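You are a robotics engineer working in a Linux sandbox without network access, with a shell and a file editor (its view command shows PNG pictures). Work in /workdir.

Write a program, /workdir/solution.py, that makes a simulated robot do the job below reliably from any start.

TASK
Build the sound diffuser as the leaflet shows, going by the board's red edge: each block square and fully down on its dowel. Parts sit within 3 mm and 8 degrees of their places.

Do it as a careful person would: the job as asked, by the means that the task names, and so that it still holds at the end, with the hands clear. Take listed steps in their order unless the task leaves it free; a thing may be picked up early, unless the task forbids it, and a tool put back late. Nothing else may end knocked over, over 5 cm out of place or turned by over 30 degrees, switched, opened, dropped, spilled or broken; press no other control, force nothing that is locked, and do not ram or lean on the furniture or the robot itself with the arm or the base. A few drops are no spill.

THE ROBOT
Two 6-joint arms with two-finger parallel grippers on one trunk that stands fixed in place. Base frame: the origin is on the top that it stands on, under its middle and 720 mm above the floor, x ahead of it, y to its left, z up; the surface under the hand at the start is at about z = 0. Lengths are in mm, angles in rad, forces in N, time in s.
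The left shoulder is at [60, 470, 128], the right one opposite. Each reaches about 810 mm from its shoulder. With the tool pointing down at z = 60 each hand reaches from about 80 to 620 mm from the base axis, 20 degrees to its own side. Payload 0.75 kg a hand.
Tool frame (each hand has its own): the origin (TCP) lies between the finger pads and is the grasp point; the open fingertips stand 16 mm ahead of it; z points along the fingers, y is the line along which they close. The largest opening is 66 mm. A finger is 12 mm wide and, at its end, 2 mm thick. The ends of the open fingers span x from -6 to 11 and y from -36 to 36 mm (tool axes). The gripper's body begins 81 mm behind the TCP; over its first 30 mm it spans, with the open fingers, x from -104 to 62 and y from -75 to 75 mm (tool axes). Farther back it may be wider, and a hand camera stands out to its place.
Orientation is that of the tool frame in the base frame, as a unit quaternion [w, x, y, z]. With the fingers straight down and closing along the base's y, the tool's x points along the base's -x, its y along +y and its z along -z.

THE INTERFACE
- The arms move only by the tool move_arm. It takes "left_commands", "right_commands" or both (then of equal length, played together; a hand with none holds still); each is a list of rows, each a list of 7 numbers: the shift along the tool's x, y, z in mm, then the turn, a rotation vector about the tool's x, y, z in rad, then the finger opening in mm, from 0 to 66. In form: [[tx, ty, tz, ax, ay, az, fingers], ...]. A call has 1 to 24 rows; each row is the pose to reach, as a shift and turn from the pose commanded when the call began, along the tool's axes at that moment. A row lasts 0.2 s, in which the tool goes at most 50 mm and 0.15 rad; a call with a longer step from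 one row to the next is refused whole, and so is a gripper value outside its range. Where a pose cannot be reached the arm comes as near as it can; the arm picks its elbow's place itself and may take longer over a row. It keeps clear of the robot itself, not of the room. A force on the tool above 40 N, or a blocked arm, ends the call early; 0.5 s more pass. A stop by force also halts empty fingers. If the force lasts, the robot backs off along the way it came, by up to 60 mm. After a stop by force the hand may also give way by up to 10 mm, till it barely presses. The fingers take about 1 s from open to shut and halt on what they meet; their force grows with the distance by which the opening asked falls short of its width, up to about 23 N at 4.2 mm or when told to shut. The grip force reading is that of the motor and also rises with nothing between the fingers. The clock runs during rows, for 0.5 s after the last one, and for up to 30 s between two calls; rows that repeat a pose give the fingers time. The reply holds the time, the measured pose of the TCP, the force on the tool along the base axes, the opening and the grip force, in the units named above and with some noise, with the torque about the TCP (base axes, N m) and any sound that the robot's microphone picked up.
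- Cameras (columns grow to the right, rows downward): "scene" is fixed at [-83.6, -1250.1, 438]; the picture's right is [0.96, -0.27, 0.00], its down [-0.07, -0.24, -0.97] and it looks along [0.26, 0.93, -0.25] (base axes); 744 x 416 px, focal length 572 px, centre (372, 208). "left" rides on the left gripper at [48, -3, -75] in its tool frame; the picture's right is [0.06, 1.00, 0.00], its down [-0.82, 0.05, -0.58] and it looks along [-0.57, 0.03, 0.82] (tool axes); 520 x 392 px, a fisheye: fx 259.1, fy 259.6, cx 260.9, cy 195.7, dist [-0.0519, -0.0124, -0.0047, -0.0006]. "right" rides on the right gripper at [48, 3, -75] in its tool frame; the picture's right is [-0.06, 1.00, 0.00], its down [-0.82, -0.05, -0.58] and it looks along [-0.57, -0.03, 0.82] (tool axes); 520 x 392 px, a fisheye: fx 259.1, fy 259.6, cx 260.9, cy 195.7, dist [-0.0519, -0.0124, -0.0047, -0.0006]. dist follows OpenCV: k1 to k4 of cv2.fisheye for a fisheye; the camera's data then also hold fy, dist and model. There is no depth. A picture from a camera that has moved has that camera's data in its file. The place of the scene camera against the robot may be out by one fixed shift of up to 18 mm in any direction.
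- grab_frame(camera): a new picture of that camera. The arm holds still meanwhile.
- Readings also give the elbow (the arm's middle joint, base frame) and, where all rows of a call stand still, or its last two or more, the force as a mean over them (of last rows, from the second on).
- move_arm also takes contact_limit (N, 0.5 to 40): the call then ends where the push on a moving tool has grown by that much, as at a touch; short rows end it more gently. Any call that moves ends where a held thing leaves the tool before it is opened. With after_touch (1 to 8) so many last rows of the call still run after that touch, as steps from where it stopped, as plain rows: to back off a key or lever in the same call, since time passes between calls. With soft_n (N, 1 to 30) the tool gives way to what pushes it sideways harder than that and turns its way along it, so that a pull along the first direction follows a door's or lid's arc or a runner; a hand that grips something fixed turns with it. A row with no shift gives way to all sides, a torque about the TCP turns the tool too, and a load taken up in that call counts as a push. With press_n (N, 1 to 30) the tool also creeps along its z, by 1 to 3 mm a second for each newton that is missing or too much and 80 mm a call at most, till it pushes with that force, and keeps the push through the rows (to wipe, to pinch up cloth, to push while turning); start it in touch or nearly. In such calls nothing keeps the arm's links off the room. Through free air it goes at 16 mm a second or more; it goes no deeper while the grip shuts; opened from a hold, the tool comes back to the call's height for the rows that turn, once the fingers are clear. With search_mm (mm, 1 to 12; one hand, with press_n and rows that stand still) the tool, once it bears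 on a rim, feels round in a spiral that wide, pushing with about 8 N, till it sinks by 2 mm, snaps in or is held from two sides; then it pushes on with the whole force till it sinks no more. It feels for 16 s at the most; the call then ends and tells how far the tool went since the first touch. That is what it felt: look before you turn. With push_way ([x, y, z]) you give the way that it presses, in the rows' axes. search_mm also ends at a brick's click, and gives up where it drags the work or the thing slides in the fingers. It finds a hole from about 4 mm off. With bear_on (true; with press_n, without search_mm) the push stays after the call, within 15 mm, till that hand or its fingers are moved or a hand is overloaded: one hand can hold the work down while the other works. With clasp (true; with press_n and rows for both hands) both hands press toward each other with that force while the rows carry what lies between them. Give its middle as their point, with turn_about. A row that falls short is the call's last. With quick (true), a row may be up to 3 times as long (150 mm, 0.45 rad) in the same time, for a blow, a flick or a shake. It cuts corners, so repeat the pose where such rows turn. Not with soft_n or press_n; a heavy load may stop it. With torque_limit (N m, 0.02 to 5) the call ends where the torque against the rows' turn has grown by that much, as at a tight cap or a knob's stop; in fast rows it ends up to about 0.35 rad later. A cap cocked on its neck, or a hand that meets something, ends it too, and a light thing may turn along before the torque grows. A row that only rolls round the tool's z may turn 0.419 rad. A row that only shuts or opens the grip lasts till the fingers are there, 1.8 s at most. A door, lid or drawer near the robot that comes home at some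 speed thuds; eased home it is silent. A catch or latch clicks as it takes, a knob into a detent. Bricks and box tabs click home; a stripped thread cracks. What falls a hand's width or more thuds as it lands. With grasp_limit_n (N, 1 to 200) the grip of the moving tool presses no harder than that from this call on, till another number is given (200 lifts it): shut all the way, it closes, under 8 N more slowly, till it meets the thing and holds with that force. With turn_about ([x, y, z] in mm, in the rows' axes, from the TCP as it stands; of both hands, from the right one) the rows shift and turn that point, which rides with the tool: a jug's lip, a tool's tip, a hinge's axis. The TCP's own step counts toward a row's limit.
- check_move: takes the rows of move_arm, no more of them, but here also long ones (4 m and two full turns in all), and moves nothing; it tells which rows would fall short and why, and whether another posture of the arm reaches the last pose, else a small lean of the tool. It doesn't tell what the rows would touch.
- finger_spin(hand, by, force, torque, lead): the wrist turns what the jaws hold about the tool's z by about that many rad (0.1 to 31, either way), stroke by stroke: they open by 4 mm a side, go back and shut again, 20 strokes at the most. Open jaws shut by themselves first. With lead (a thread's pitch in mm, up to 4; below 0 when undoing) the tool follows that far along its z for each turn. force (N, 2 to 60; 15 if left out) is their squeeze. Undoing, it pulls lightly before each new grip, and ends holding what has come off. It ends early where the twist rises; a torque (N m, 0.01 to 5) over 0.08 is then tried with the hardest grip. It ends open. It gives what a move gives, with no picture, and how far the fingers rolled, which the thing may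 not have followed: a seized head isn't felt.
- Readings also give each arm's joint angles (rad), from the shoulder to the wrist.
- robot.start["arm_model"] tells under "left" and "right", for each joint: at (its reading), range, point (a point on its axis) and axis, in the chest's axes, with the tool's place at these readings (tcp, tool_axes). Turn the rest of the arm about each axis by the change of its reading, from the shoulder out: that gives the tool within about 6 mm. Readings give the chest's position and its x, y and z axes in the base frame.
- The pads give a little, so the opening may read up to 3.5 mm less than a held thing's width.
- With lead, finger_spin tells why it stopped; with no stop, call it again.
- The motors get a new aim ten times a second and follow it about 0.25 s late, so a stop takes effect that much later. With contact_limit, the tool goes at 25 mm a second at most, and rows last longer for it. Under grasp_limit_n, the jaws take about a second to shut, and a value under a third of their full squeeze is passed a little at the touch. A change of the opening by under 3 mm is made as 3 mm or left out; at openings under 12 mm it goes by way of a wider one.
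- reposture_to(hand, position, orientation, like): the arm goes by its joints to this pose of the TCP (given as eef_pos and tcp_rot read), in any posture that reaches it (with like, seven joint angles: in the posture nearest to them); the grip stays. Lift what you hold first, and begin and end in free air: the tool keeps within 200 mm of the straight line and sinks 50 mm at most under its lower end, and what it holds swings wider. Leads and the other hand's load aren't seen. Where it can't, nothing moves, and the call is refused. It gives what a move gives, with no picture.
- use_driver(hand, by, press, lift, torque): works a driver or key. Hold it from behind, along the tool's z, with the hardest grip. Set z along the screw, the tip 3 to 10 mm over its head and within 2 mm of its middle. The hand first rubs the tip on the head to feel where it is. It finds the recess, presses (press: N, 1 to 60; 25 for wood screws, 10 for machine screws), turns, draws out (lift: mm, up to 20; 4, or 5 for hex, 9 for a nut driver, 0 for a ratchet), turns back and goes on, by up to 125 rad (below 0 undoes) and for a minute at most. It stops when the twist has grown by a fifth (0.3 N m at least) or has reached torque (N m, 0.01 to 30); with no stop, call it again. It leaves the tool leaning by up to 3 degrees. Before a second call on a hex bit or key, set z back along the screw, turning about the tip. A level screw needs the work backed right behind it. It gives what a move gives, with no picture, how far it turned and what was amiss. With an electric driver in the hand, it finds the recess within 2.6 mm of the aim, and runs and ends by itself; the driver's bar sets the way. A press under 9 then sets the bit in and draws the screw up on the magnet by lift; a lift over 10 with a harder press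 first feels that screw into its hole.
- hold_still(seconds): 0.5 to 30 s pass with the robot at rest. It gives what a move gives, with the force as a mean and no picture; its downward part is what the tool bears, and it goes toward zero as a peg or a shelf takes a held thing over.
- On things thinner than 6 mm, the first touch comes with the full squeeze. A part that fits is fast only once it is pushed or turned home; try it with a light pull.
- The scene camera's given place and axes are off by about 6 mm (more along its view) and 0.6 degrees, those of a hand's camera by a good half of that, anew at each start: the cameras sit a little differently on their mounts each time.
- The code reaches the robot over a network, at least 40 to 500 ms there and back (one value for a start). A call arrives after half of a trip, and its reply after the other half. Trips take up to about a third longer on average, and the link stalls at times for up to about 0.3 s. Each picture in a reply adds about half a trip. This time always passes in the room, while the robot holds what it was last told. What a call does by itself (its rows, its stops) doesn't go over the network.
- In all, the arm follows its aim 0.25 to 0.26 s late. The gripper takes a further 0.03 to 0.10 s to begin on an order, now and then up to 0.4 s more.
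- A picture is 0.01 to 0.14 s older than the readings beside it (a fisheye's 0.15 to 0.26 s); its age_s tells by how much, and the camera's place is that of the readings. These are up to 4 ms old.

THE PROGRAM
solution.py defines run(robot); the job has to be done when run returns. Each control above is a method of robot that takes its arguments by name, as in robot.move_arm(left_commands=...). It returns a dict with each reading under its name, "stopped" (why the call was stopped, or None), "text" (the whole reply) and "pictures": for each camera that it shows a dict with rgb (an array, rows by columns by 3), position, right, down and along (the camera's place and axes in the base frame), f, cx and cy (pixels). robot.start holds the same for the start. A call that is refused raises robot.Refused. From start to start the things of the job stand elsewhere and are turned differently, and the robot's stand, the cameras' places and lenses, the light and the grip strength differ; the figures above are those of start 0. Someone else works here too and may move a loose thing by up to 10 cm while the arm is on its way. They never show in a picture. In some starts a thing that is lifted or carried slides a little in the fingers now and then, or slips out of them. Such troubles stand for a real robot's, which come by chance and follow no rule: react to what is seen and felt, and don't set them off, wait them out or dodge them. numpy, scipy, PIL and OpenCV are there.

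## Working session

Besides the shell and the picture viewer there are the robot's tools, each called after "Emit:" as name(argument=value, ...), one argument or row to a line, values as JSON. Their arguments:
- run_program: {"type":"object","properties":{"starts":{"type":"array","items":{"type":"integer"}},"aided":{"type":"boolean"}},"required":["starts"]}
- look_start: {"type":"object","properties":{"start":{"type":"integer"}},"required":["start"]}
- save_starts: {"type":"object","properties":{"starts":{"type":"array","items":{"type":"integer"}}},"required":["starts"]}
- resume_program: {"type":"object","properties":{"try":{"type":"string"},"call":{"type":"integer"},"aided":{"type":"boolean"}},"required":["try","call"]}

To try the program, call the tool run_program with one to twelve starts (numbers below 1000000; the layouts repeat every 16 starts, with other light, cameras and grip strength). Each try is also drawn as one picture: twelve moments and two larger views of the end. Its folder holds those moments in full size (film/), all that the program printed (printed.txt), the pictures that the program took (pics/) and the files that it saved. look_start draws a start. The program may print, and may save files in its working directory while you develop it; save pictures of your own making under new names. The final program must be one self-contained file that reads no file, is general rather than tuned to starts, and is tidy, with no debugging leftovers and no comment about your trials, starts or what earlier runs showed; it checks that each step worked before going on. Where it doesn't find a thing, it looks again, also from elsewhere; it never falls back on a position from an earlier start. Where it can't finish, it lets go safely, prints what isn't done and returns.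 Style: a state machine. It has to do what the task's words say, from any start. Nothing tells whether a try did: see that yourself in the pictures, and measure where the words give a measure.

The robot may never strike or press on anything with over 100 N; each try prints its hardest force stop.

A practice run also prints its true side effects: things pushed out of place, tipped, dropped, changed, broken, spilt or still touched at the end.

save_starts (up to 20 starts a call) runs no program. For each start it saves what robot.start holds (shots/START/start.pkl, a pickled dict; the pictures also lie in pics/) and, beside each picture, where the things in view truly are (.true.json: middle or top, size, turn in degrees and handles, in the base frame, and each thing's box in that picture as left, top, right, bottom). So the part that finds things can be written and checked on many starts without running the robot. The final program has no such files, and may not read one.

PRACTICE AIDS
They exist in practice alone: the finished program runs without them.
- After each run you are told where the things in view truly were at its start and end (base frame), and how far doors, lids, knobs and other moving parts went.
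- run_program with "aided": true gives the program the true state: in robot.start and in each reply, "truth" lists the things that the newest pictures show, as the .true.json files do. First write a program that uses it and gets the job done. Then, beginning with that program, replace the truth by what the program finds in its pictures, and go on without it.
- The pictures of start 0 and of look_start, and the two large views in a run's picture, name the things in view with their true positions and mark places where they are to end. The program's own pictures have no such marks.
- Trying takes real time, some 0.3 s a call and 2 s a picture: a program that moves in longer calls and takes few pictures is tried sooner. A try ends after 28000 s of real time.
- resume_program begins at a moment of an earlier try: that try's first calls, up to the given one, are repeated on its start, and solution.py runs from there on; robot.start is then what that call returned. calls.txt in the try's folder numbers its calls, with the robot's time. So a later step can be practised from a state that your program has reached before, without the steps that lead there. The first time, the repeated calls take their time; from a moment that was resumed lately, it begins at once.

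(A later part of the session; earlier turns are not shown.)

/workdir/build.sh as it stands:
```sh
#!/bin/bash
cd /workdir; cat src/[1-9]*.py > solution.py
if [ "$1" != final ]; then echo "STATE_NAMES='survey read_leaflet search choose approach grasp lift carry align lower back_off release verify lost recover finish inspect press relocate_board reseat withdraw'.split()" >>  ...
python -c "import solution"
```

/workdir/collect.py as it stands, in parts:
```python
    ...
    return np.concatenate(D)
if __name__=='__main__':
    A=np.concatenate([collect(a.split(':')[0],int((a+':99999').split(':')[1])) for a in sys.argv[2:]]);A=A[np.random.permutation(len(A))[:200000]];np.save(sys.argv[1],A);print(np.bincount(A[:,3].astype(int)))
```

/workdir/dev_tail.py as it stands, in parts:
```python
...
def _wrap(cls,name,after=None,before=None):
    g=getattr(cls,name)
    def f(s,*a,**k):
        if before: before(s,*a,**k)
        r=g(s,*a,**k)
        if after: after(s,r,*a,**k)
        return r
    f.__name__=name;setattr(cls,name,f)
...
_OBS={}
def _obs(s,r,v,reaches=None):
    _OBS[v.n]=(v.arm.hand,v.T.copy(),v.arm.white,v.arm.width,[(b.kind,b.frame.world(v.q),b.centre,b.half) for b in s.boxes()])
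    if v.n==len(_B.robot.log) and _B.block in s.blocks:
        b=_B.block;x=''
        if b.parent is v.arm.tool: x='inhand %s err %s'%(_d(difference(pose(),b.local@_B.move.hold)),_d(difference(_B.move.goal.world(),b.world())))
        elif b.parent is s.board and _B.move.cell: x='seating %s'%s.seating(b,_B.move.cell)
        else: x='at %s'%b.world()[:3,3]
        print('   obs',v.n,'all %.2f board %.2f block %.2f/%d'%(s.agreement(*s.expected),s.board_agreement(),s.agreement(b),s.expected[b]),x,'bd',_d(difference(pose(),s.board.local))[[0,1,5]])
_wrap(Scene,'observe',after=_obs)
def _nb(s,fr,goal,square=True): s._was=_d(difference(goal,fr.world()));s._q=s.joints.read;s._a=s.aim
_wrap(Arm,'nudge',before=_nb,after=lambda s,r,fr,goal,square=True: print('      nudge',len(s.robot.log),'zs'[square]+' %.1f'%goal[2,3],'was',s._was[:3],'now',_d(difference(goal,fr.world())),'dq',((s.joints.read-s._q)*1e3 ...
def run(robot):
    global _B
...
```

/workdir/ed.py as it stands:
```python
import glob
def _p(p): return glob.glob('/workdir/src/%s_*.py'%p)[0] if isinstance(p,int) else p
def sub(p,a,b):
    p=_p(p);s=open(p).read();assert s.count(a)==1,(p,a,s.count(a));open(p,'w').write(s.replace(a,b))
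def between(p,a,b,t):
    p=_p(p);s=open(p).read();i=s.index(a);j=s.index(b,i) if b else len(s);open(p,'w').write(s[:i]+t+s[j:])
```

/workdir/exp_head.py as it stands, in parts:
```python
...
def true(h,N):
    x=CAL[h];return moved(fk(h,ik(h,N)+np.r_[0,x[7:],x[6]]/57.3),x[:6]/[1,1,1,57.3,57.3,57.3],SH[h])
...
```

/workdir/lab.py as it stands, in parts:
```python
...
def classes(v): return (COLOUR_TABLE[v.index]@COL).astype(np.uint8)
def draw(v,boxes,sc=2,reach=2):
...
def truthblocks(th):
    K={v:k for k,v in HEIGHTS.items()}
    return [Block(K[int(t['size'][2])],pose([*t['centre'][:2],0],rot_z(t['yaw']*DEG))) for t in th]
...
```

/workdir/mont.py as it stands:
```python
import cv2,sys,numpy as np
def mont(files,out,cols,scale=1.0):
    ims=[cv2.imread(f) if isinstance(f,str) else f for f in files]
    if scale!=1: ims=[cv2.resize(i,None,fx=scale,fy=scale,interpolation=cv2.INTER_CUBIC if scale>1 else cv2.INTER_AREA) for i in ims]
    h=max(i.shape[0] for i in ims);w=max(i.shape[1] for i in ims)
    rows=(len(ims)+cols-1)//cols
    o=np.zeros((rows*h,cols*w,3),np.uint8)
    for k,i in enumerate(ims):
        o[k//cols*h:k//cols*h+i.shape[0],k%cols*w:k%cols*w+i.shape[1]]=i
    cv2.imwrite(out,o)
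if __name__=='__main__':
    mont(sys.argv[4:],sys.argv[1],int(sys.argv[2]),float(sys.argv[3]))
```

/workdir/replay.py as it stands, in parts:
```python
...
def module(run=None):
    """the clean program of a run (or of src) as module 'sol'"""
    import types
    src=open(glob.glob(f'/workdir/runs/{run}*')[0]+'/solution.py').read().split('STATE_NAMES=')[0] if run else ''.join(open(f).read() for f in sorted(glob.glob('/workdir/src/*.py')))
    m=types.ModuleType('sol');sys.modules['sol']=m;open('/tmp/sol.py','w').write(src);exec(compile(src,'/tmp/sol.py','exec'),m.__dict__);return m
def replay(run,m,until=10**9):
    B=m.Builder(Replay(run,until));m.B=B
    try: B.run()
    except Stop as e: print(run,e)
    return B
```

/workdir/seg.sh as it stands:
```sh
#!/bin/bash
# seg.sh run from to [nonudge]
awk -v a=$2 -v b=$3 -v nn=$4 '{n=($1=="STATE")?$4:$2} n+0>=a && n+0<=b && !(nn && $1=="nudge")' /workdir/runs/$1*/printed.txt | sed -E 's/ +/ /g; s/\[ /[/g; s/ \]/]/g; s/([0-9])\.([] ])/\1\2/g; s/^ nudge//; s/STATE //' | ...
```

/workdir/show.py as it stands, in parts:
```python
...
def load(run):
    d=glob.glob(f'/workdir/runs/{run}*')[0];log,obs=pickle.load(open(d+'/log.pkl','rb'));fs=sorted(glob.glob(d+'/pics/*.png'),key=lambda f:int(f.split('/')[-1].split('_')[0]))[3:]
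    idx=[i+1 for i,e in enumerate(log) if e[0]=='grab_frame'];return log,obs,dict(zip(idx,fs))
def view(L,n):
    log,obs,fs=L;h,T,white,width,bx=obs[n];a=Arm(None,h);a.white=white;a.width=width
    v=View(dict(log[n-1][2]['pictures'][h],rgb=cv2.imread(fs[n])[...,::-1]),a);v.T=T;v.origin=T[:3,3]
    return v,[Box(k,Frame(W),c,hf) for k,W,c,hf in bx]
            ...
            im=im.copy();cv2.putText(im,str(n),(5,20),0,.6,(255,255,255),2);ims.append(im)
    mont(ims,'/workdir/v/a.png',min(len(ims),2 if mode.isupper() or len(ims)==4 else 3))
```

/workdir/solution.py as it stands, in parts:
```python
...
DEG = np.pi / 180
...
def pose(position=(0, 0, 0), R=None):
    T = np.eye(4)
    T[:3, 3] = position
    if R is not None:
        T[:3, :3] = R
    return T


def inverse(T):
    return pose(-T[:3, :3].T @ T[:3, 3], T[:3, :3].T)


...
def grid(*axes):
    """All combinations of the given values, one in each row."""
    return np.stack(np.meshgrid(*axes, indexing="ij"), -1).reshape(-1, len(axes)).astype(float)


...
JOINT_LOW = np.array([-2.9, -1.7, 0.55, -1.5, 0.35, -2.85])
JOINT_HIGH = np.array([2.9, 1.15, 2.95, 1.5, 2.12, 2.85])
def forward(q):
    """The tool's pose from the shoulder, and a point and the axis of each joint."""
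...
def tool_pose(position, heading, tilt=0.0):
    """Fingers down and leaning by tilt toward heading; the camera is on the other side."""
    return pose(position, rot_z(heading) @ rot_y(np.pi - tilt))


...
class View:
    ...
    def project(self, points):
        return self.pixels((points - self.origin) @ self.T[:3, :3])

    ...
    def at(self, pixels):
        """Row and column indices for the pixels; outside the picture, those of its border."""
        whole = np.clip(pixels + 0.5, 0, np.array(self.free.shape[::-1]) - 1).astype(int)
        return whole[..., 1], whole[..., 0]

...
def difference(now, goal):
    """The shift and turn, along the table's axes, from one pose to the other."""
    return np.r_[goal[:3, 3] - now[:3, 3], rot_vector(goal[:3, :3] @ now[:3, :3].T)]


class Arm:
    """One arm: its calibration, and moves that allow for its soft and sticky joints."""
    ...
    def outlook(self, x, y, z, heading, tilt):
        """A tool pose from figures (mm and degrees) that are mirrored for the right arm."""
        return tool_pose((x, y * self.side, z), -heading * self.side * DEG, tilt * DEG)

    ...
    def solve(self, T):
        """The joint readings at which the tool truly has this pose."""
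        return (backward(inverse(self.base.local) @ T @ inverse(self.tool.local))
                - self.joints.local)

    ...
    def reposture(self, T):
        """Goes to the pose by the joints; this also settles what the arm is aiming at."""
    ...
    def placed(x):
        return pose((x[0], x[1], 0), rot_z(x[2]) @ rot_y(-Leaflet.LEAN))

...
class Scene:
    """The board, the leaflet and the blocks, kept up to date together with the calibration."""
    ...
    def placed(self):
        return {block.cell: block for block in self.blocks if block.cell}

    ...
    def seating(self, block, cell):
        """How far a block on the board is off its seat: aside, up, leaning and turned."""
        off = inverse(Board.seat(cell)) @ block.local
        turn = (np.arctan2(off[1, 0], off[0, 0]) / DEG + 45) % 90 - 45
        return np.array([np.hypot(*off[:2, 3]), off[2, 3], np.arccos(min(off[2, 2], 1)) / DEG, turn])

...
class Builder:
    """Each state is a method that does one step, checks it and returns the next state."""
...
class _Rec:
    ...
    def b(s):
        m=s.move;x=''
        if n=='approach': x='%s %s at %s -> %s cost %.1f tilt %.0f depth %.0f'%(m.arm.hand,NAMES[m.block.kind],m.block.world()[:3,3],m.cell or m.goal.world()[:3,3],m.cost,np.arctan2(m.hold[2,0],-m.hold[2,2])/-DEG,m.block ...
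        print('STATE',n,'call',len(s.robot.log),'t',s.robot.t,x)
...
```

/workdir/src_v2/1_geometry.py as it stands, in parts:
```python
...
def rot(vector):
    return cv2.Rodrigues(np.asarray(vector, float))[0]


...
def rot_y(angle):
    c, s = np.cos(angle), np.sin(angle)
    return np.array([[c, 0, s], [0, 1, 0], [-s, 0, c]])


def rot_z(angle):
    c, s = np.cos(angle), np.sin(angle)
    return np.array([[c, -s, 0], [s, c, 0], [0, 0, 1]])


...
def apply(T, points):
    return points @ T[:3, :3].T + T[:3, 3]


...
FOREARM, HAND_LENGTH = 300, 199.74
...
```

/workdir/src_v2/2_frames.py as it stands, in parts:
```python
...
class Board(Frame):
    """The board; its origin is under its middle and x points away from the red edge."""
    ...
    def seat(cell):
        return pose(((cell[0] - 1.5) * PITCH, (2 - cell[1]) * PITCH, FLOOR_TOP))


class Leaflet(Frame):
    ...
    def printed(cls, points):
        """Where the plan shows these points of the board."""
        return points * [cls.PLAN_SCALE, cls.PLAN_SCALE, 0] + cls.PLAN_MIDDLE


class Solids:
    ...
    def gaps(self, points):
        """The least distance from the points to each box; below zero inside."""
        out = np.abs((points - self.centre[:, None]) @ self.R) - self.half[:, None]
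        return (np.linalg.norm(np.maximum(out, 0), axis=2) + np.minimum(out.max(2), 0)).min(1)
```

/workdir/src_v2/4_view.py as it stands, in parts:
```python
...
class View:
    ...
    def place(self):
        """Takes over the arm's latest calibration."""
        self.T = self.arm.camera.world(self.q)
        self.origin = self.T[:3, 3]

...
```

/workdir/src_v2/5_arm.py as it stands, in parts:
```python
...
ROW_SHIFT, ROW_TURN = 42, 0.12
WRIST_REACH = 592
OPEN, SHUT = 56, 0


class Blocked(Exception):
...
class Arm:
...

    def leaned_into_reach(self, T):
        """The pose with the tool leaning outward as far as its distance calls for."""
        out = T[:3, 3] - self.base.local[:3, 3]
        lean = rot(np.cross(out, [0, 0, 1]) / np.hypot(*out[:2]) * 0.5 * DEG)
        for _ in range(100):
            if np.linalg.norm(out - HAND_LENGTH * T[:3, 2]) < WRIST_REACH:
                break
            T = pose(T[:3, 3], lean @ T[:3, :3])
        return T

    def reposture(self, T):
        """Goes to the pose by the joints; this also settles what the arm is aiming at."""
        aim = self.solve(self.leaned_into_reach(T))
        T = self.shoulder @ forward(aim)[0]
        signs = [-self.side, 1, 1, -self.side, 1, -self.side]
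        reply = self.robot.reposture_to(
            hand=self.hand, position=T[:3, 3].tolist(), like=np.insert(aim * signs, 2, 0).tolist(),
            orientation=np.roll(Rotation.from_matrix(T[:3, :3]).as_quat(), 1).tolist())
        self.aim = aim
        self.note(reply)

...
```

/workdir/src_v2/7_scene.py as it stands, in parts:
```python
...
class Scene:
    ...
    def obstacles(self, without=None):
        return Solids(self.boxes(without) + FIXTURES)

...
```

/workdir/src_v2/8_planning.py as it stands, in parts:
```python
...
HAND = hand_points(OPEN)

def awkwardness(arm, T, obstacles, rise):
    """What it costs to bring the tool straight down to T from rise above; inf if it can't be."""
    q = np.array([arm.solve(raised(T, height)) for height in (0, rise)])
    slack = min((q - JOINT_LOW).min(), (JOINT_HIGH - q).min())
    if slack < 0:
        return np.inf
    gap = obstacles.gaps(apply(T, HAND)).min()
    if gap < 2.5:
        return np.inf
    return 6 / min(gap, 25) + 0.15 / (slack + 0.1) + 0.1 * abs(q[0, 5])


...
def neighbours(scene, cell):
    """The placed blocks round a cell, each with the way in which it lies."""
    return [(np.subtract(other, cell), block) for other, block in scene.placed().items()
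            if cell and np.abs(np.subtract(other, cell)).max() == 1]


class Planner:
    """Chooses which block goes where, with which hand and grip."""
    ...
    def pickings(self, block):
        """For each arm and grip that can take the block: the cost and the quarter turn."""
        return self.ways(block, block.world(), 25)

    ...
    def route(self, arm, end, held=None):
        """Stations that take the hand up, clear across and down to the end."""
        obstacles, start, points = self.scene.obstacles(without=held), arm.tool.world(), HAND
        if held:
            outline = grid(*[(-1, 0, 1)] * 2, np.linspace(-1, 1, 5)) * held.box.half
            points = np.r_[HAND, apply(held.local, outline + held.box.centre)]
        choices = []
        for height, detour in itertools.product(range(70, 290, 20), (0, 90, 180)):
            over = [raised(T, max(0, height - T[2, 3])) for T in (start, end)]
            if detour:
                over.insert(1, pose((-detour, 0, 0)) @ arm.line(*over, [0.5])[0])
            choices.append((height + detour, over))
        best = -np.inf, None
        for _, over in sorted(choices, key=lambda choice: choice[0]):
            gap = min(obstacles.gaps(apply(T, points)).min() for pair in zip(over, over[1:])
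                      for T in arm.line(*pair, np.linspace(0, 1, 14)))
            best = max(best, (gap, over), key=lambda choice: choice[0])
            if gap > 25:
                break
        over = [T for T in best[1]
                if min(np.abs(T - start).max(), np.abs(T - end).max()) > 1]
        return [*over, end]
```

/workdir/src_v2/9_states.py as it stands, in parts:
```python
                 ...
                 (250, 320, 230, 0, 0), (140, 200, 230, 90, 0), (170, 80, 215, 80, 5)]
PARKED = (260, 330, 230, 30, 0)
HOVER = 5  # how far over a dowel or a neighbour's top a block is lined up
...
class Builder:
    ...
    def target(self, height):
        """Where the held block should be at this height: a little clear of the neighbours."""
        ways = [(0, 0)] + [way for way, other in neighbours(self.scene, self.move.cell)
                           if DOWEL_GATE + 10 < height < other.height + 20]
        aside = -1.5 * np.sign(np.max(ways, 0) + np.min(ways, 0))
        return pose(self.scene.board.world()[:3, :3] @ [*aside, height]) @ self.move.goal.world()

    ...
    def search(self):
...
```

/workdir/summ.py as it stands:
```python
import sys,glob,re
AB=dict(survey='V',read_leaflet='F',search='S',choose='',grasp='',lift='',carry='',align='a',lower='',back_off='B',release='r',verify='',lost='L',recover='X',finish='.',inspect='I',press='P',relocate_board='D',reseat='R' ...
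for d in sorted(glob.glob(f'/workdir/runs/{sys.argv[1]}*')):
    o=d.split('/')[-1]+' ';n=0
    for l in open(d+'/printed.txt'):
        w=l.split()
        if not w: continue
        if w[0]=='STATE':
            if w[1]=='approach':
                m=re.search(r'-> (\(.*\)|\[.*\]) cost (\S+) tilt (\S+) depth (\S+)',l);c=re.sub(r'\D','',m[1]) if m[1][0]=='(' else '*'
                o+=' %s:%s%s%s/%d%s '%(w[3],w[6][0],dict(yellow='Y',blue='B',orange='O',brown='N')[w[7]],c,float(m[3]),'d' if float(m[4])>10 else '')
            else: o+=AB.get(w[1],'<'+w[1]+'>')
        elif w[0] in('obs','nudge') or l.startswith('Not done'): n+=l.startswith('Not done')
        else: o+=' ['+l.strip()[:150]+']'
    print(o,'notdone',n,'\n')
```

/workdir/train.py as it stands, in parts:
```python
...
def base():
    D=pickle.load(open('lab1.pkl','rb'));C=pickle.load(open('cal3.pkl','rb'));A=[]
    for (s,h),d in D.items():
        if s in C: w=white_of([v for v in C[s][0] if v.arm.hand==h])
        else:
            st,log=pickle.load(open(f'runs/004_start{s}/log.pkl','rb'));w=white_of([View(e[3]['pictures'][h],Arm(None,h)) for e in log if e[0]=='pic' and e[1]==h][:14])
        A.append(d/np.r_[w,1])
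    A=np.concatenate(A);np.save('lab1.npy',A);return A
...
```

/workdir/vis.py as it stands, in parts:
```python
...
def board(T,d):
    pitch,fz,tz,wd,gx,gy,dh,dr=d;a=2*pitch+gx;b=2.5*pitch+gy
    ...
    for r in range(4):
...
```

View /workdir/runs/017_start21/film.png

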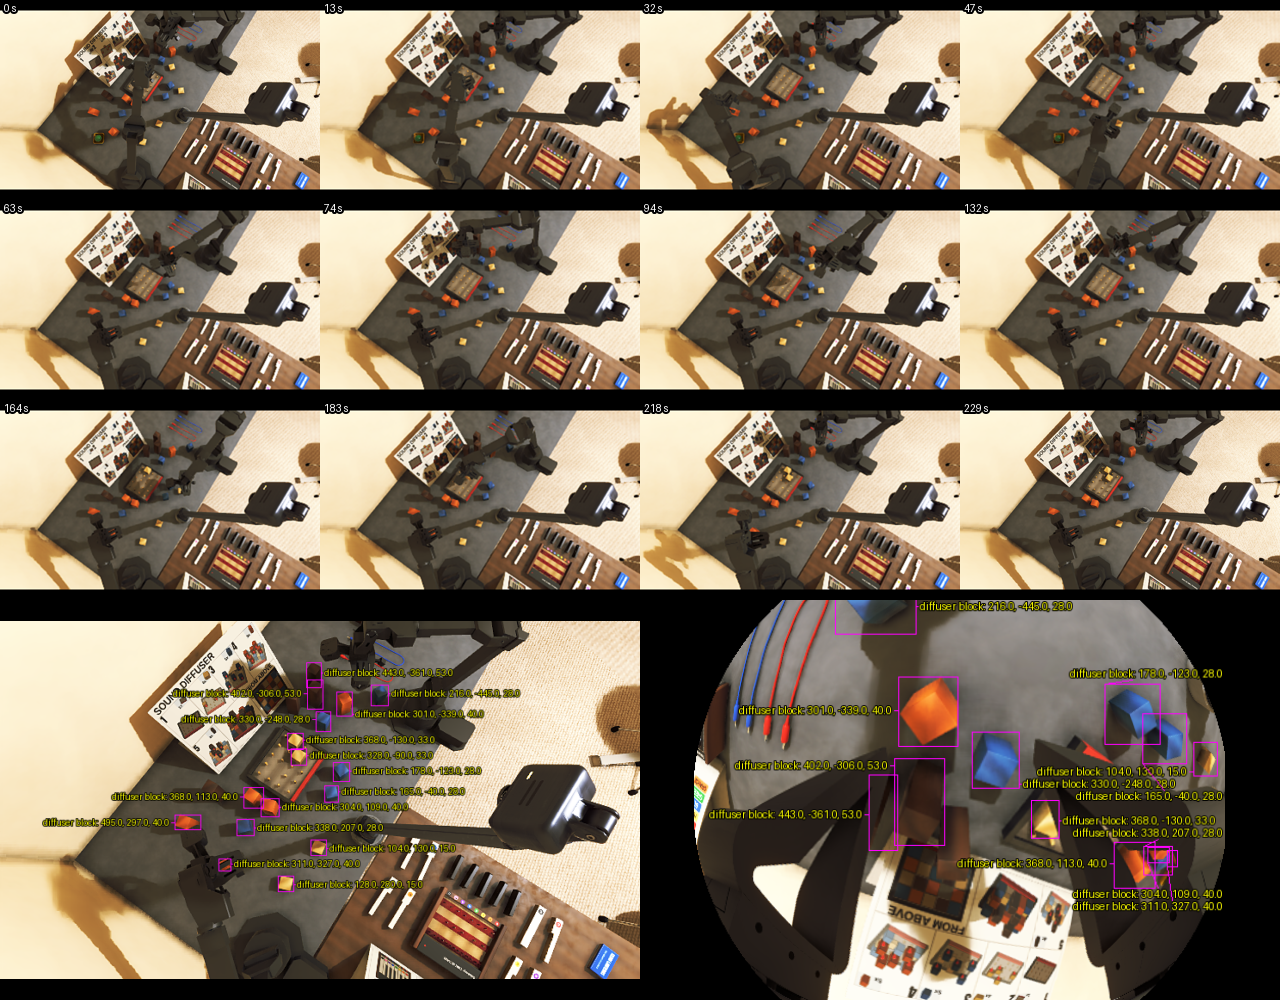

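```bash
cd /workdir && cat > t33.py <<'E'
from replay import *
run=sys.argv[1];m=module(run)
if len(sys.argv)>2:
    g=m.Builder.align
    def al(s):
        if s.robot.n>300: print(s.robot.n,[round(s.scene.seating(s.scene.placed()[c],c)[3],1) for c in((1,3),(2,4),(0,4))],end=';')
        return g(s)
    m.Builder.align=al;replay(run,m,365);sys.exit()
m.Scene.take_stock=lambda s,v:0
B=replay(run,m,60);ys=np.arange(500,800,10);print('board',B.scene.board.local[:2,3])
for v in B.views:
    P=m.grid(ys,[450],[0])[:,[1,0,2]];at=v.at(v.project(P))
    if v.free[at][:22].all(): L=v.rgb[at].mean(1);print(v.arm.hand,v.origin.round(),ys[np.diff(L).argmax()]+5)
E
export OMP_NUM_THREADS=1; python t33.py 017_start21 & python t33.py 017_start26 y | sed 's/np.float64//g' > /tmp/o; wait; cat /tmp/o
cat src/[1-5]*.py > solution.py; cat >> solution.py <<'E'
import pickle
def run(robot):
    rng=np.random.default_rng(0);out=[]
    a=Arm(robot,'left');b=Arm(robot,'right')
    b.reposture(b.outlook(300,330,230,30,0));a.reposture(a.outlook(300,330,230,30,0))
    while len(out)<450:
        if len(out)<300: r=rng.uniform(60,220);w=rng.uniform(-.3,1.9);p=(60+r*np.cos(w),-470+r*np.sin(w),rng.uniform(20,200))
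        else: p=(rng.uniform(-40,140),rng.uniform(-160,120),rng.uniform(20,200))
        T=tool_pose(p,rng.uniform(-np.pi,np.pi),rng.choice([0,10,20,28,-12,-25])*DEG);q=b.solve(T)
        if min((q-JOINT_LOW).min(),(JOINT_HIGH-q).min())<0: continue
        o=inverse(forward(b.aim)[0]);rows=[[*difference(pose(),o@forward(x)[0]).tolist(),56] for x in np.linspace(b.aim,q,4)[1:]]
        try: r=robot.check_move(right_commands=rows);out.append((T,q,r['text']))
        except robot.Refused as e: out.append((T,q,'REF '+str(e)))
    pickle.dump(out,open('log.pkl','wb'));print(' '*3000)
E
```

```text
017_start21 end
board [348.66 -58.08]
right [ 283. -129.  299.] 585
right [ 322. -107.  275.] 585
left [240.  73. 230.] 595
left [382. 269. 306.] 615
right [ 375. -448.  306.] 785
right [ 137. -246.  303.] 635
right [ 156. -132.  284.] 615
left [213. 352. 305.] 615
319 [(0.5), (0.7), (-0.6)];324 [(0.3), (0.6), (-0.5)];331 [(0.2), (0.4), (-0.5)];337 [(0.3), (0.1), (-0.5)];342 [(0.5), (0.1), (-0.5)];348 [(0.8), (0.0), (-0.5)];356 [(1.2), (-0.1), (-0.5)];361 [(1.9), (-0.0), (-0.5)];017_start26 end
```

Emit:
run_program(
  starts=[24],
  aided=true,
)

```text
start 24: the program ran to its end; ended at 164 s after 452 calls; force stops 0; side effects: none; picture: runs/018_start24/film.png
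truly, at the start (base frame, mm): diffuser block middle [267.0, 401.0, 15.0], turned 144.0 degrees; diffuser block middle [168.0, -307.0, 15.0], turned -92.0 degrees; diffuser block middle [179.0, -405.0, 15.0], turned -106.0 degrees; diffuser block middle [178.0, 234.0, 15.0], turned 115.0 degrees; diffuser block middle [312.0, -213.0, 28.0], turned -112.0 degrees; diffuser block middle [322.0, 218.0, 28.0], turned -126.0 degrees; diffuser block middle [173.0, 19.0, 28.0], turned 24.0 degrees; diffuser block middle [231.0, -237.0, 28.0], turned -67.0 degrees; diffuser block middle [354.0, -481.0, 28.0], turned 4.0 degrees; diffuser block middle [294.0, 128.0, 40.0], turned -147.0 degrees; diffuser block middle [315.0, 313.0, 40.0], turned -4.0 degrees; diffuser block middle [515.0, 318.0, 40.0], turned 172.0 degrees; diffuser block middle [310.0, -339.0, 40.0], turned 55.0 degrees; diffuser block middle [384.0, 139.0, 40.0], turned -107.0 degrees; diffuser block middle [396.0, -368.0, 53.0], turned 96.0 degrees; diffuser block middle [484.0, -235.0, 53.0], turned 129.0 degrees
truly, at the end (base frame, mm): diffuser block middle [267.0, 401.0, 15.0], turned 144.0 degrees; diffuser block middle [168.0, -307.0, 15.0], turned -92.0 degrees; diffuser block middle [179.0, -405.0, 15.0], turned -106.0 degrees; diffuser block middle [178.0, 234.0, 15.0], turned 115.0 degrees; diffuser block middle [312.0, -213.0, 28.0], turned -112.0 degrees; diffuser block middle [322.0, 218.0, 28.0], turned -126.0 degrees; diffuser block middle [173.0, 19.0, 28.0], turned 24.0 degrees; diffuser block middle [231.0, -237.0, 28.0], turned -67.0 degrees; diffuser block middle [354.0, -481.0, 28.0], turned 4.0 degrees; diffuser block middle [294.0, 128.0, 40.0], turned -147.0 degrees; diffuser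 block middle [315.0, 313.0, 40.0], turned -4.0 degrees; diffuser block middle [515.0, 318.0, 40.0], turned 172.0 degrees; diffuser block middle [310.0, -339.0, 40.0], turned 55.0 degrees; diffuser block middle [384.0, 139.0, 40.0], turned -107.0 degrees; diffuser block middle [396.0, -368.0, 53.0], turned 96.0 degrees; diffuser block middle [484.0, -235.0, 53.0], turned 129.0 degrees
```

```bash
cd /workdir && ./build.sh && cat > t34.py <<'E'
from lab import *
import re
D=pickle.load(open('runs/018_start24/log.pkl','rb'));print(Counter(re.sub(r'[-\d.]+','#',d[2])[:150] for d in D).most_common(6))
bad=np.array(['body' in d[2] or 'itself' in d[2] for d in D]);P=np.array([apply(d[0],HAND) for d in D]);Q=np.array([d[1] for d in D])
def show(n,g,k): print(n,'bad',np.sort(g[k&bad])[-10:].round(),'good',np.percentile(g[k&~bad],[0,5,10,20,30,50]).round(),(k&bad).sum(),(g[k&~bad]<g[k&bad].max()).sum())
k=np.arange(len(D))<300
show('axis',np.hypot(P[...,0]-60,P[...,1]+470).min(1),k)
for top in(100,128,160):
    show('capsule%d'%top,np.linalg.norm(P-np.stack([60+0*P[...,0],-470+0*P[...,0],np.clip(P[...,2],0,top)],-1),axis=2).min(1),k)
show('pole',np.hypot(P[...,0],P[...,1]).min(1),~k)
E
python t34.py
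```

```text
[('every row is in reach', 280), ("right hand would fall short: row # (row #: the arm would meet the robot's body; short by # mm and # rad; no clear posture reaches the last pose from h", 133), ('right hand would fall short: row # (row #: joint # at its end (# is at the shoulder); short by # mm and # rad; another posture of the arm reaches the ', 33), ("right hand would fall short: row # (row #: the arm would meet the robot's body; short by # mm and # rad; another posture of the arm reaches the last p", 2), ("right hand would fall short: row #, # (row #: the arm would meet the robot's body; short by # mm and # rad; no clear posture reaches the last pose fro", 1), ('right hand would fall short: row # (row #: joint # at its end (# is at the shoulder); short by # mm and # rad; no clear posture reaches the last pose ', 1)]
axis bad [ 74.  75.  76.  77.  77.  83.  86.  92.  94. 104.] good [ 3. 14. 26. 46. 64. 93.] 80 126
capsule100 bad [ 77.  78.  79.  80.  85.  87.  90. 101. 104. 105.] good [ 55.  69.  76.  88. 101. 123.] 80 73
capsule128 bad [ 75.  76.  76.  77.  77.  83.  86.  96.  96. 104.] good [ 39.  53.  63.  73.  89. 112.] 80 91
capsule160 bad [ 74.  75.  76.  77.  77.  83.  86.  94.  94. 104.] good [ 18.  37.  47.  64.  77. 106.] 80 108
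pole bad [20. 21. 21. 24. 25. 27. 28. 30. 32. 35.] good [ 1.  6. 10. 31. 39. 53.] 56 26
```

```bash
cd /workdir && cat >> t34.py <<'E'
jl=np.array(['joint' in d[2] for d in D]);k&=~jl
R=P-[60,-470,0];d=np.linalg.norm(R-np.clip(R,0,[0,0,128]),axis=2)
for i in [i for i in np.argsort(-d.min(1)) if k[i] and bad[i]][:9]: print(R[i,d[i].argmin()].round(),HAND[d[i].argmin()],(D[i][0][:3,3]-[60,-470,0]).round(),Q[i])
print((k&~bad).sum(),np.percentile(d.min(1)[k&~bad],[0,5,10,20,30,50]).round())
k=(np.arange(len(D))>=300)&~jl;d=np.hypot(P[...,0],P[...,1])
for i in [i for i in np.argsort(-d.min(1)) if k[i] and bad[i]][:4]: print(P[i,d[i].argmin()].round(),HAND[d[i].argmin()])
print(Counter(re.search(r'joint (\d)',D[i][2])[1] for i in np.flatnonzero(jl)),Q[jl][:6],D[np.flatnonzero(jl)[0]][2])
E
python t34.py | tail -n +7
```

```text
[ 96. -42. 112.] [-30.  75. -78.] [156.   3.  30.] [-0.37 -0.13  2.56  0.34  1.12 -2.66]
[ 54.  78. 142.] [-30.  75. -78.] [ 11. 141.  59.] [ 1.1  -0.26  2.55  0.29  1.27 -2.66]
[ 85. -39. 147.] [-30.  75. -78.] [157. -15.  64.] [-0.42 -0.34  2.55  0.27  1.19 -2.46]
[ -3.  85. 114.] [ 30. -75. -78.] [-30. 156.  31.] [ 1.29 -0.25  2.65  0.43  1.03  0.73]
[ 49.  68. 115.] [-30. -75. -78.] [101. 124.  33.] [ 1.08 -0.36  2.66 -0.19  0.93  2.17]
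[ 49.  59. 114.] [-30. -75. -78.] [116.  93.  30.] [ 1.06 -0.3   2.67 -0.34  1.01  2.4 ]
[ 60.  48. 120.] [ 62. -18. -60.] [81. 77. 39.] [ 0.62 -0.26  2.62  0.09  1.21  0.15]
[ 12.  75. 105.] [-30. -75. -78.] [ 44. 157.  35.] [ 1.06 -0.5   2.75  0.26  0.82  1.81]
[ 46.  48. 165.] [-30.  75. -78.] [ 53. 128.  87.] [ 1.18 -0.67  2.63  0.    1.18 -2.25]
205 [ 39.  52.  63.  75.  90. 112.]
[-11.  33. 134.] [  0.  75. -78.]
[ -8.  31. 158.] [ 62.  18. -60.]
[-28. -13. 251.] [ 30. -54. -50.]
[ 27.  -9. 103.] [ 30.  68. -62.]
Counter({'6': 34}) [[-0.08 -0.22  2.35 -0.19  1.31  2.64]
 [ 0.08 -0.35  2.45 -0.13  1.37  2.8 ]
 [ 1.04 -1.04  2.5  -0.21  1.29 -2.63]
 [ 1.88 -0.75  2.4  -0.15  1.34 -2.37]
 [ 1.49 -0.26  2.42  0.21  1.43 -2.77]
 [ 1.61 -0.14  2.48  0.07  0.97 -2.83]] right hand would fall short: row 3 (row 3: joint 6 at its end (1 is at the shoulder); short by 11.0 mm and 0.646 rad; another posture of the arm reaches the last pose)
```

```bash
cd /workdir && cat > stats.py <<'E'
import sys,glob,re,numpy as np
np.set_printoptions(precision=1,suppress=True,linewidth=220)
vec=lambda s:np.array(s.split(),float)
for d in sorted(sum((glob.glob(f'runs/{a}*') for a in sys.argv[1:]),[])):
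    first=[];ch=[];seat=[];ag={'at':[],'inhand':[],'seating':[]};bd=[];last=None;st=''
    for l in open(d+'/printed.txt'):
        if l.startswith('STATE'): st=l.split()[1]
        if l.startswith('STATE grasp'): last=None
        m=re.search(r'obs (\d+) all \S+ board (\S+) block (\S+)/\d+ (\w+) \[(.*?)\]',l)
        if not m or st in('inspect','search'): continue
        ag[m[4]].append((float(m[3]),int(m[1])))
        if st in('align','verify'): bd.append((float(m[2]),int(m[1])))
        if m[4]=='inhand':
            v=vec(m[5])[[0,2,4]]
            if last is None: first.append(v)
            else: ch.append(v-last)
            last=v
        if m[4]=='seating': seat.append(vec(m[5]))
    if ch: print(d[5:],'first',np.abs(first).max(0),'chg',np.abs(ch).max(0),'seat',np.abs(seat).max(0),'min agree',sorted(ag['at'])[:2],min(ag['inhand']),min(ag['seating']),'bd',min(bd))
E
python stats.py 016 017; ls shots | head -30 | tr '\n' ' '; ls shots/0 shots/0/pics; python -c "
import json,glob
for s in range(16):
    T={tuple(t['centre']) for f in glob.glob(f'shots/{s}/pics/*.true.json') for t in (lambda j: j if isinstance(j,list) else j['things'])(json.load(open(f)))};print(len(T),end=' ')"
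```

```text
016_start18 first [1.7 3.  2.4] chg [0.9 6.5 7.1] seat [0.7 1.7 1.4 1.3] min agree [(0.01, 136), (0.82, 78)] (0.35, 178) (0.89, 533) bd (0.64, 85)
016_start19 first [1.6 3.  3.1] chg [1.5 3.9 2.9] seat [0.8 1.3 0.8 1.1] min agree [(0.74, 175), (0.74, 311)] (0.23, 528) (0.83, 515) bd (0.62, 92)
016_start20 first [1.5 3.3 0.8] chg [ 3.4 16.1  0.9] seat [0.8 1.4 0.7 0.9] min agree [(0.71, 535), (0.78, 447)] (0.21, 366) (0.83, 563) bd (0.63, 114)
017_start21 first [1.3 1.  0.8] chg [0.1 0.1 0.2] seat [0.4 0.5 0.5 0.7] min agree [(0.94, 83), (0.95, 64)] (0.69, 71) (0.97, 79) bd (0.73, 73)
017_start23 first [2.  1.6 1.3] chg [0.6 0.7 6. ] seat [0.8 1.6 0.8 0.9] min agree [(0.79, 167), (0.8, 564)] (0.46, 172) (0.85, 237) bd (0.68, 92)
017_start24 first [0.4 1.1 0.6] chg [0.2 0.3 0.1] seat [0.8 1.  0.9 0.8] min agree [(0.92, 65), (0.98, 67)] (0.91, 95) (0.98, 82) bd (0.76, 75)
017_start25 first [2.2 2.2 1.7] chg [1.2 3.4 2.4] seat [0.7 1.5 1.  1.5] min agree [(0.0, 86), (0.77, 250)] (0.38, 286) (0.84, 584) bd (0.66, 413)
017_start26 first [2.  2.6 1.3] chg [1.5 3.4 4.6] seat [0.6 1.1 0.8 1.4] min agree [(0.8, 167), (0.84, 234)] (0.42, 396) (0.91, 247) bd (0.56, 92)
017_start27 first [1.4 2.4 0.9] chg [ 1.6 18.4  1.2] seat [0.9 1.5 0.9 1.9] min agree [(0.66, 216), (0.74, 214)] (0.2, 200) (0.84, 559) bd (0.74, 98)
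017_start28 first [2.4 2.7 1.1] chg [0.4 0.2 0.6] seat [0.9 1.3 0.6 1.5] min agree [(0.0, 104), (0.86, 173)] (0.61, 272) (0.84, 535) bd (0.65, 91)
017_start29 first [2.  1.8 1. ] chg [0.3 0.2 0.9] seat [0.9 1.1 0.8 1.6] min agree [(0.7, 539), (0.78, 254)] (0.7, 130) (0.77, 571) bd (0.68, 74)
0 1 10 11 12 13 14 15 2 3 4 5 6 7 8 9 shots/0:
pics
start.pkl

shots/0/pics:
000_left.json
000_left.png
000_left.true.json
000_right.json
000_right.png
000_right.true.json
000_scene.json
000_scene.png
000_scene.true.json
16 16 16 16 16 16 16 16 16 16 16 16 16 16 16 16 
```

```bash
cd /workdir && cat > multi.py <<'E'
from show import *
ims=[];C={}
for a in sys.argv[2:]:
    r,n=a.split(':');L=C[r]=C.get(r) or load(r);v,bx=view(L,int(n))
    for m in sys.argv[1]:
        im={'o':lambda:draw(v,bx,1),'r':lambda:v.raw[...,::-1],'c':lambda:classes(v)}[m]()[:300,120:400].copy();cv2.putText(im,a[4:],(5,20),0,.5,(255,255,255),2);ims.append(im)
mont(ims,'/workdir/v/a.png',4 if len(sys.argv[1])!=3 else 3)
E
python multi.py ro 016_start20:366 017_start27:200 016_start18:178 016_start19:528 017_start23:172 017_start25:286; ./seg.sh 016_start20 352 376 1 | grep obs | cut -c1-100;  ./seg.sh 017_start27 195 212 1 | grep obs| cut -c1-100
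```

```text
 obs 352 all 0.90 board 0.83 block 0.93/83 at [463.5 246.7 -0] bd [348.6 53.5 0.3]
 obs 357 all 0.83 board 0.83 block 0.80/68 inhand [-0.1 0.4 -0.3 -0 -0 -0.2] err [94 193.6 10.7 0.7 
 obs 360 all 0.87 board 0.91 block 0.71/69 inhand [-0.1 0.4 -0.4 -0.1 -0 -0.2] err [2.3 -0.1 74.4 -0
 obs 360 all 0.86 board 0.91 block 0.71/69 inhand [-0.1 0.3 -0.5 -0.1 -0.1 -0.1] err [2.3 -0.1 74.5 
 obs 360 all 0.73 board 0.76 block 0.33/66 inhand [-3.2 0.3 14.5 0 -0.9 -0.2] err [1.4 0.1 59.2 0 0.
 obs 366 all 0.86 board 0.88 block 0.54/40 inhand [-0.1 0.3 -0.5 -0.1 -0 -0.2] err [1.3 -1.4 37.5 -0
 obs 366 all 0.86 board 0.88 block 0.59/45 inhand [-0.1 0.3 -0.6 -0 -0.1 -0.2] err [1.3 -1.3 37.6 -0
 obs 366 all 0.78 board 0.82 block 0.21/52 inhand [-3.5 0.4 15.5 -0.1 -0.2 -0.2] err [1.3 -1.7 21.2 
 obs 370 all 0.87 board 0.91 block 0.69/69 inhand [-0.1 0.3 -0.6 -0.1 0 -0.2] err [-1.1 -1.3 19.8 -0
 obs 370 all 0.87 board 0.91 block 0.69/70 inhand [-0.1 0.3 -0.6 -0.1 0 -0.2] err [-1.1 -1.3 19.9 -0
 obs 370 all 0.87 board 0.91 block 0.69/70 inhand [-0.1 0.3 -0.6 -0 0 -0.2] err [-1.1 -1.2 19.9 -0.6
 obs 195 all 0.86 board 0.80 block 0.79/89 at [152.2 163.8 -0] bd [345.5 48.2 0.7]
 obs 200 all 0.64 board 0.79 block 0.21/72 inhand [-0.6 0.1 -1.6 0.1 0.9 -0] err [-172.8 115.2 14.9 
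 obs 200 all 0.63 board 0.79 block 0.20/74 inhand [-0.6 0.1 -1.7 0 1.1 0] err [-172.7 115.3 15 0.6 -
 obs 200 all 0.83 board 0.79 block 0.73/73 inhand [-0.3 0 16.7 0.2 1.1 -0.2] err [-172.8 115.4 -3.4 
 obs 202 all 0.84 board 0.86 block 0.77/73 inhand [-0.2 0.1 16.7 0.4 0.9 -0.2] err [0.7 -2 46.2 -0.4
 obs 206 all 0.86 board 0.88 block 0.77/73 inhand [-0.1 0.1 16.5 0.4 0.8 -0.2] err [0.8 -0.1 21.2 -0
 obs 212 all 0.89 board 0.88 block 0.97/71 seating [0.4 -1.5 0.5 -0] bd [345.6 48.3 0.6]
```

View /workdir/v/a.png

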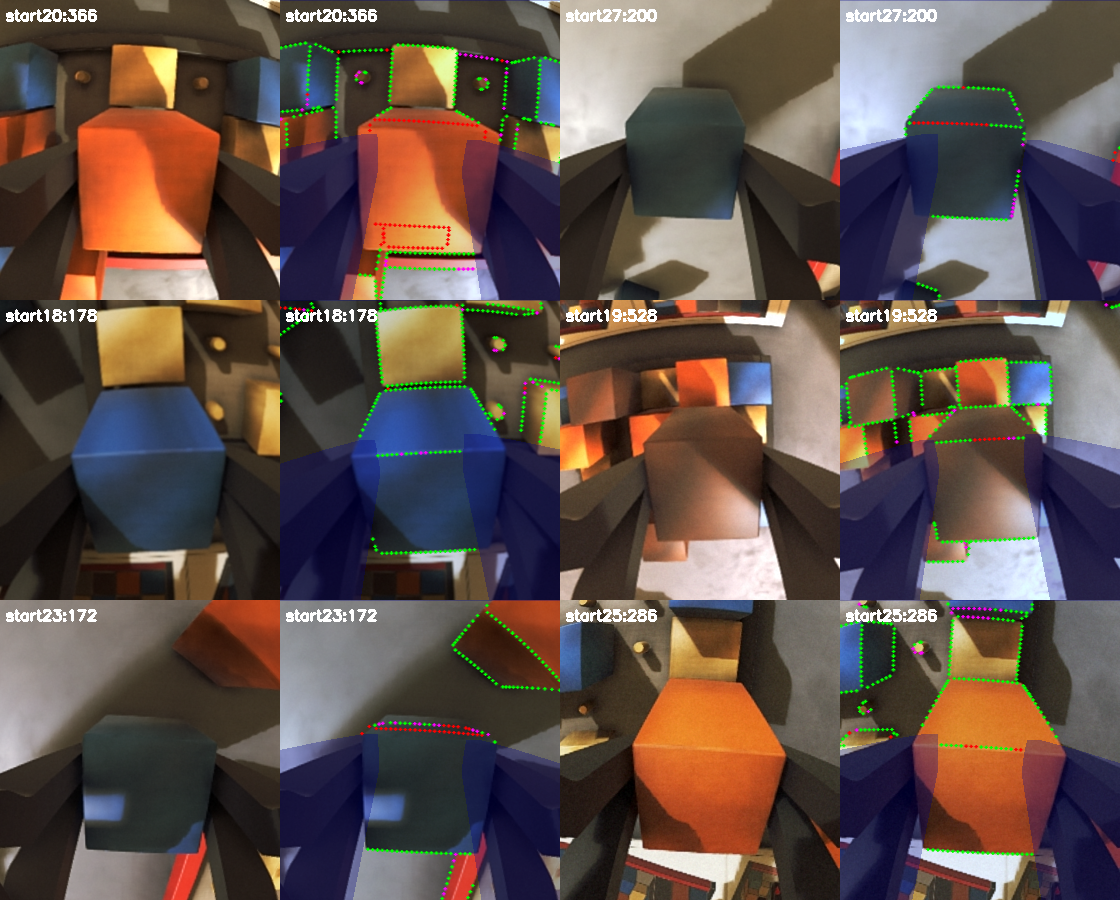

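```bash
cd /workdir && python - <<'E'
from ed import *
sub(9,"aside = -1.5 * np.sign(np.max(ways, 0) + np.min(ways, 0))","aside = -1.5 * np.sign(np.max(ways, 0) + np.min(ways, 0))")
sub(8,"return [(np.subtract(other, cell), block) for other, block in scene.placed().items()","return [((Board.seat(other) - Board.seat(cell))[:2, 3], block)\n            for other, block in scene.placed().items()")
sub(5,"WRIST_REACH = 592\n","WRIST_REACH = 592\nSHOULDER_RADIUS = 100  # the hand stays this far from its own shoulder\nLEFT_LIMIT = 588  # a wall may stand right beside the left arm's foot\n")
between(5,"    def leaned_into_reach","    def reposture",'''    def elbow_room(self, q):
        """How far the back of the upper arm is from the limit on the left."""
        corner = rot_z(q[0]) @ rot_y(q[1]) @ [-10, 50, 320]
        return LEFT_LIMIT - self.shoulder[1, 3] - corner[1]

    def leaned_into_reach(self, T):
        """The pose with the tool leaning outward if it is too far, and inward if too near."""
        out = T[:3, 3] - self.base.local[:3, 3]
        lean = rot(np.cross(out, [0, 0, 1]) / np.hypot(*out[:2]) * 0.5 * DEG)
        for _ in range(100):
            if np.linalg.norm(out - HAND_LENGTH * T[:3, 2]) > WRIST_REACH:
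                T = pose(T[:3, 3], lean @ T[:3, :3])
            elif self.elbow_room(self.solve(T)) < 0:
                T = pose(T[:3, 3], lean.T @ T[:3, :3])
            else:
                break
        return T

''')
sub(8,"""    if slack < 0:
        return np.inf
    gap = obstacles.gaps(apply(T, HAND)).min()
""","""    if slack < 0 or arm.elbow_room(q[1]) < 0:
        return np.inf
    gap = room_round(arm, apply(T, HAND), obstacles)
""")
sub(8,"def awkwardness(",'''def room_round(arm, points, obstacles):
    """The least distance from these points to the obstacles and to the arm's own shoulder."""
    own = np.hypot(*(points - arm.shoulder[:3, 3]).T[:2]).min() - SHOULDER_RADIUS
    return min(own, obstacles.gaps(points).min())


def awkwardness(''')
sub(8,"gap = min(obstacles.gaps(apply(T, points)).min() for pair","gap = min(room_round(arm, apply(T, points), obstacles) for pair")
sub(9,"PARKED = (260, 330, 230, 30, 0)","PARKED = (290, 330, 230, 30, 0)")
sub('dev_tail.py',"def _obs(s,r,v,reaches=None):\n","def _obs(s,r,v,reaches=None):\n    if getattr(s,'_h',0): return\n")
sub('dev_tail.py',"_wrap(Scene,'observe',after=_obs)\n","_wrap(Scene,'observe',after=_obs)\ndef _oh(s,r,v,b): s._h=0;v.place();_obs(s,r,v)\n_wrap(Scene,'observe_holding',before=lambda s,v,b:setattr(s,'_h',1),after=_oh)\n")
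sub('summ.py',"l.strip()[:150]","l.strip()[:110]")
E
./build.sh; cat > t35.py <<'E'
from lab import *
import json
def layout(s):
    T={tuple(t['centre']):t for f in glob.glob(f'shots/{s}/pics/*.true.json') for t in (lambda j: j if isinstance(j,list) else j['things'])(json.load(open(f)))}
    return truthblocks(T.values())
if __name__=='__main__':
  for s in range(16):
    arms=[Arm(None,h) for h in('left','right')];S=Scene(arms);S.board=Board(pose((348,0,-100)));S.blocks=layout(s);P=Planner(S,arms);o=''
    for b in S.blocks:
        if min(np.hypot(*(b.local-a.shoulder)[:2,3]) for a in arms)<230:
            w=P.pickings(b);o+=' %s%s:%s'%('YBON'[b.kind],b.local[:2,3].round(),sorted({(a.hand[0],round(g.tilt/DEG)) for a,g in w}))
    print(s,o.replace("'",'').replace('(','').replace(')','').replace(',',''))
E
python t35.py
```

```text
0  B[ 187. -410.]:[]
1 
2 
3  Y[ 219. -308.]:[r -12 r 0 r 10 r 20 r 28]
4  Y[203. 321.]:[l -12 l 0 l 10 l 20 l 28]
5  Y[128. 280.]:[l -12 l 10 l 20 l 28] B[ 216. -445.]:[r -12 r 28]
6  Y[180. 299.]:[l -12 l 0 l 10 l 20 l 28]
7  Y[139. 281.]:[l -12 l 0 l 10 l 20 l 28]
8  Y[267. 401.]:[l -12 l 0 l 10 l 20 l 28] Y[ 168. -307.]:[r -12 r 0 r 10 r 20 r 28] Y[ 179. -405.]:[]
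9  Y[114. 280.]:[l -12 l 10 l 20 l 28]
10  Y[123. 259.]:[l -12 l 0 l 10 l 20 l 28]
11  Y[ 167. -329.]:[r -12 r 0 r 10 r 20 r 28] Y[211. 347.]:[l -12 l 0 l 10 l 20 l 28]
12  Y[185. 340.]:[l -12 l 10 l 20 l 28]
13  Y[163. 334.]:[l -12 l 20 l 28]
14  Y[219. 324.]:[l -12 l 0 l 10 l 20 l 28] Y[ 194. -310.]:[r -12 r 0 r 10 r 20 r 28]
15  Y[207. 345.]:[l -12 l 0 l 10 l 20 l 28] Y[ 249. -365.]:[r -12 r 0 r 10 r 20 r 28]
```

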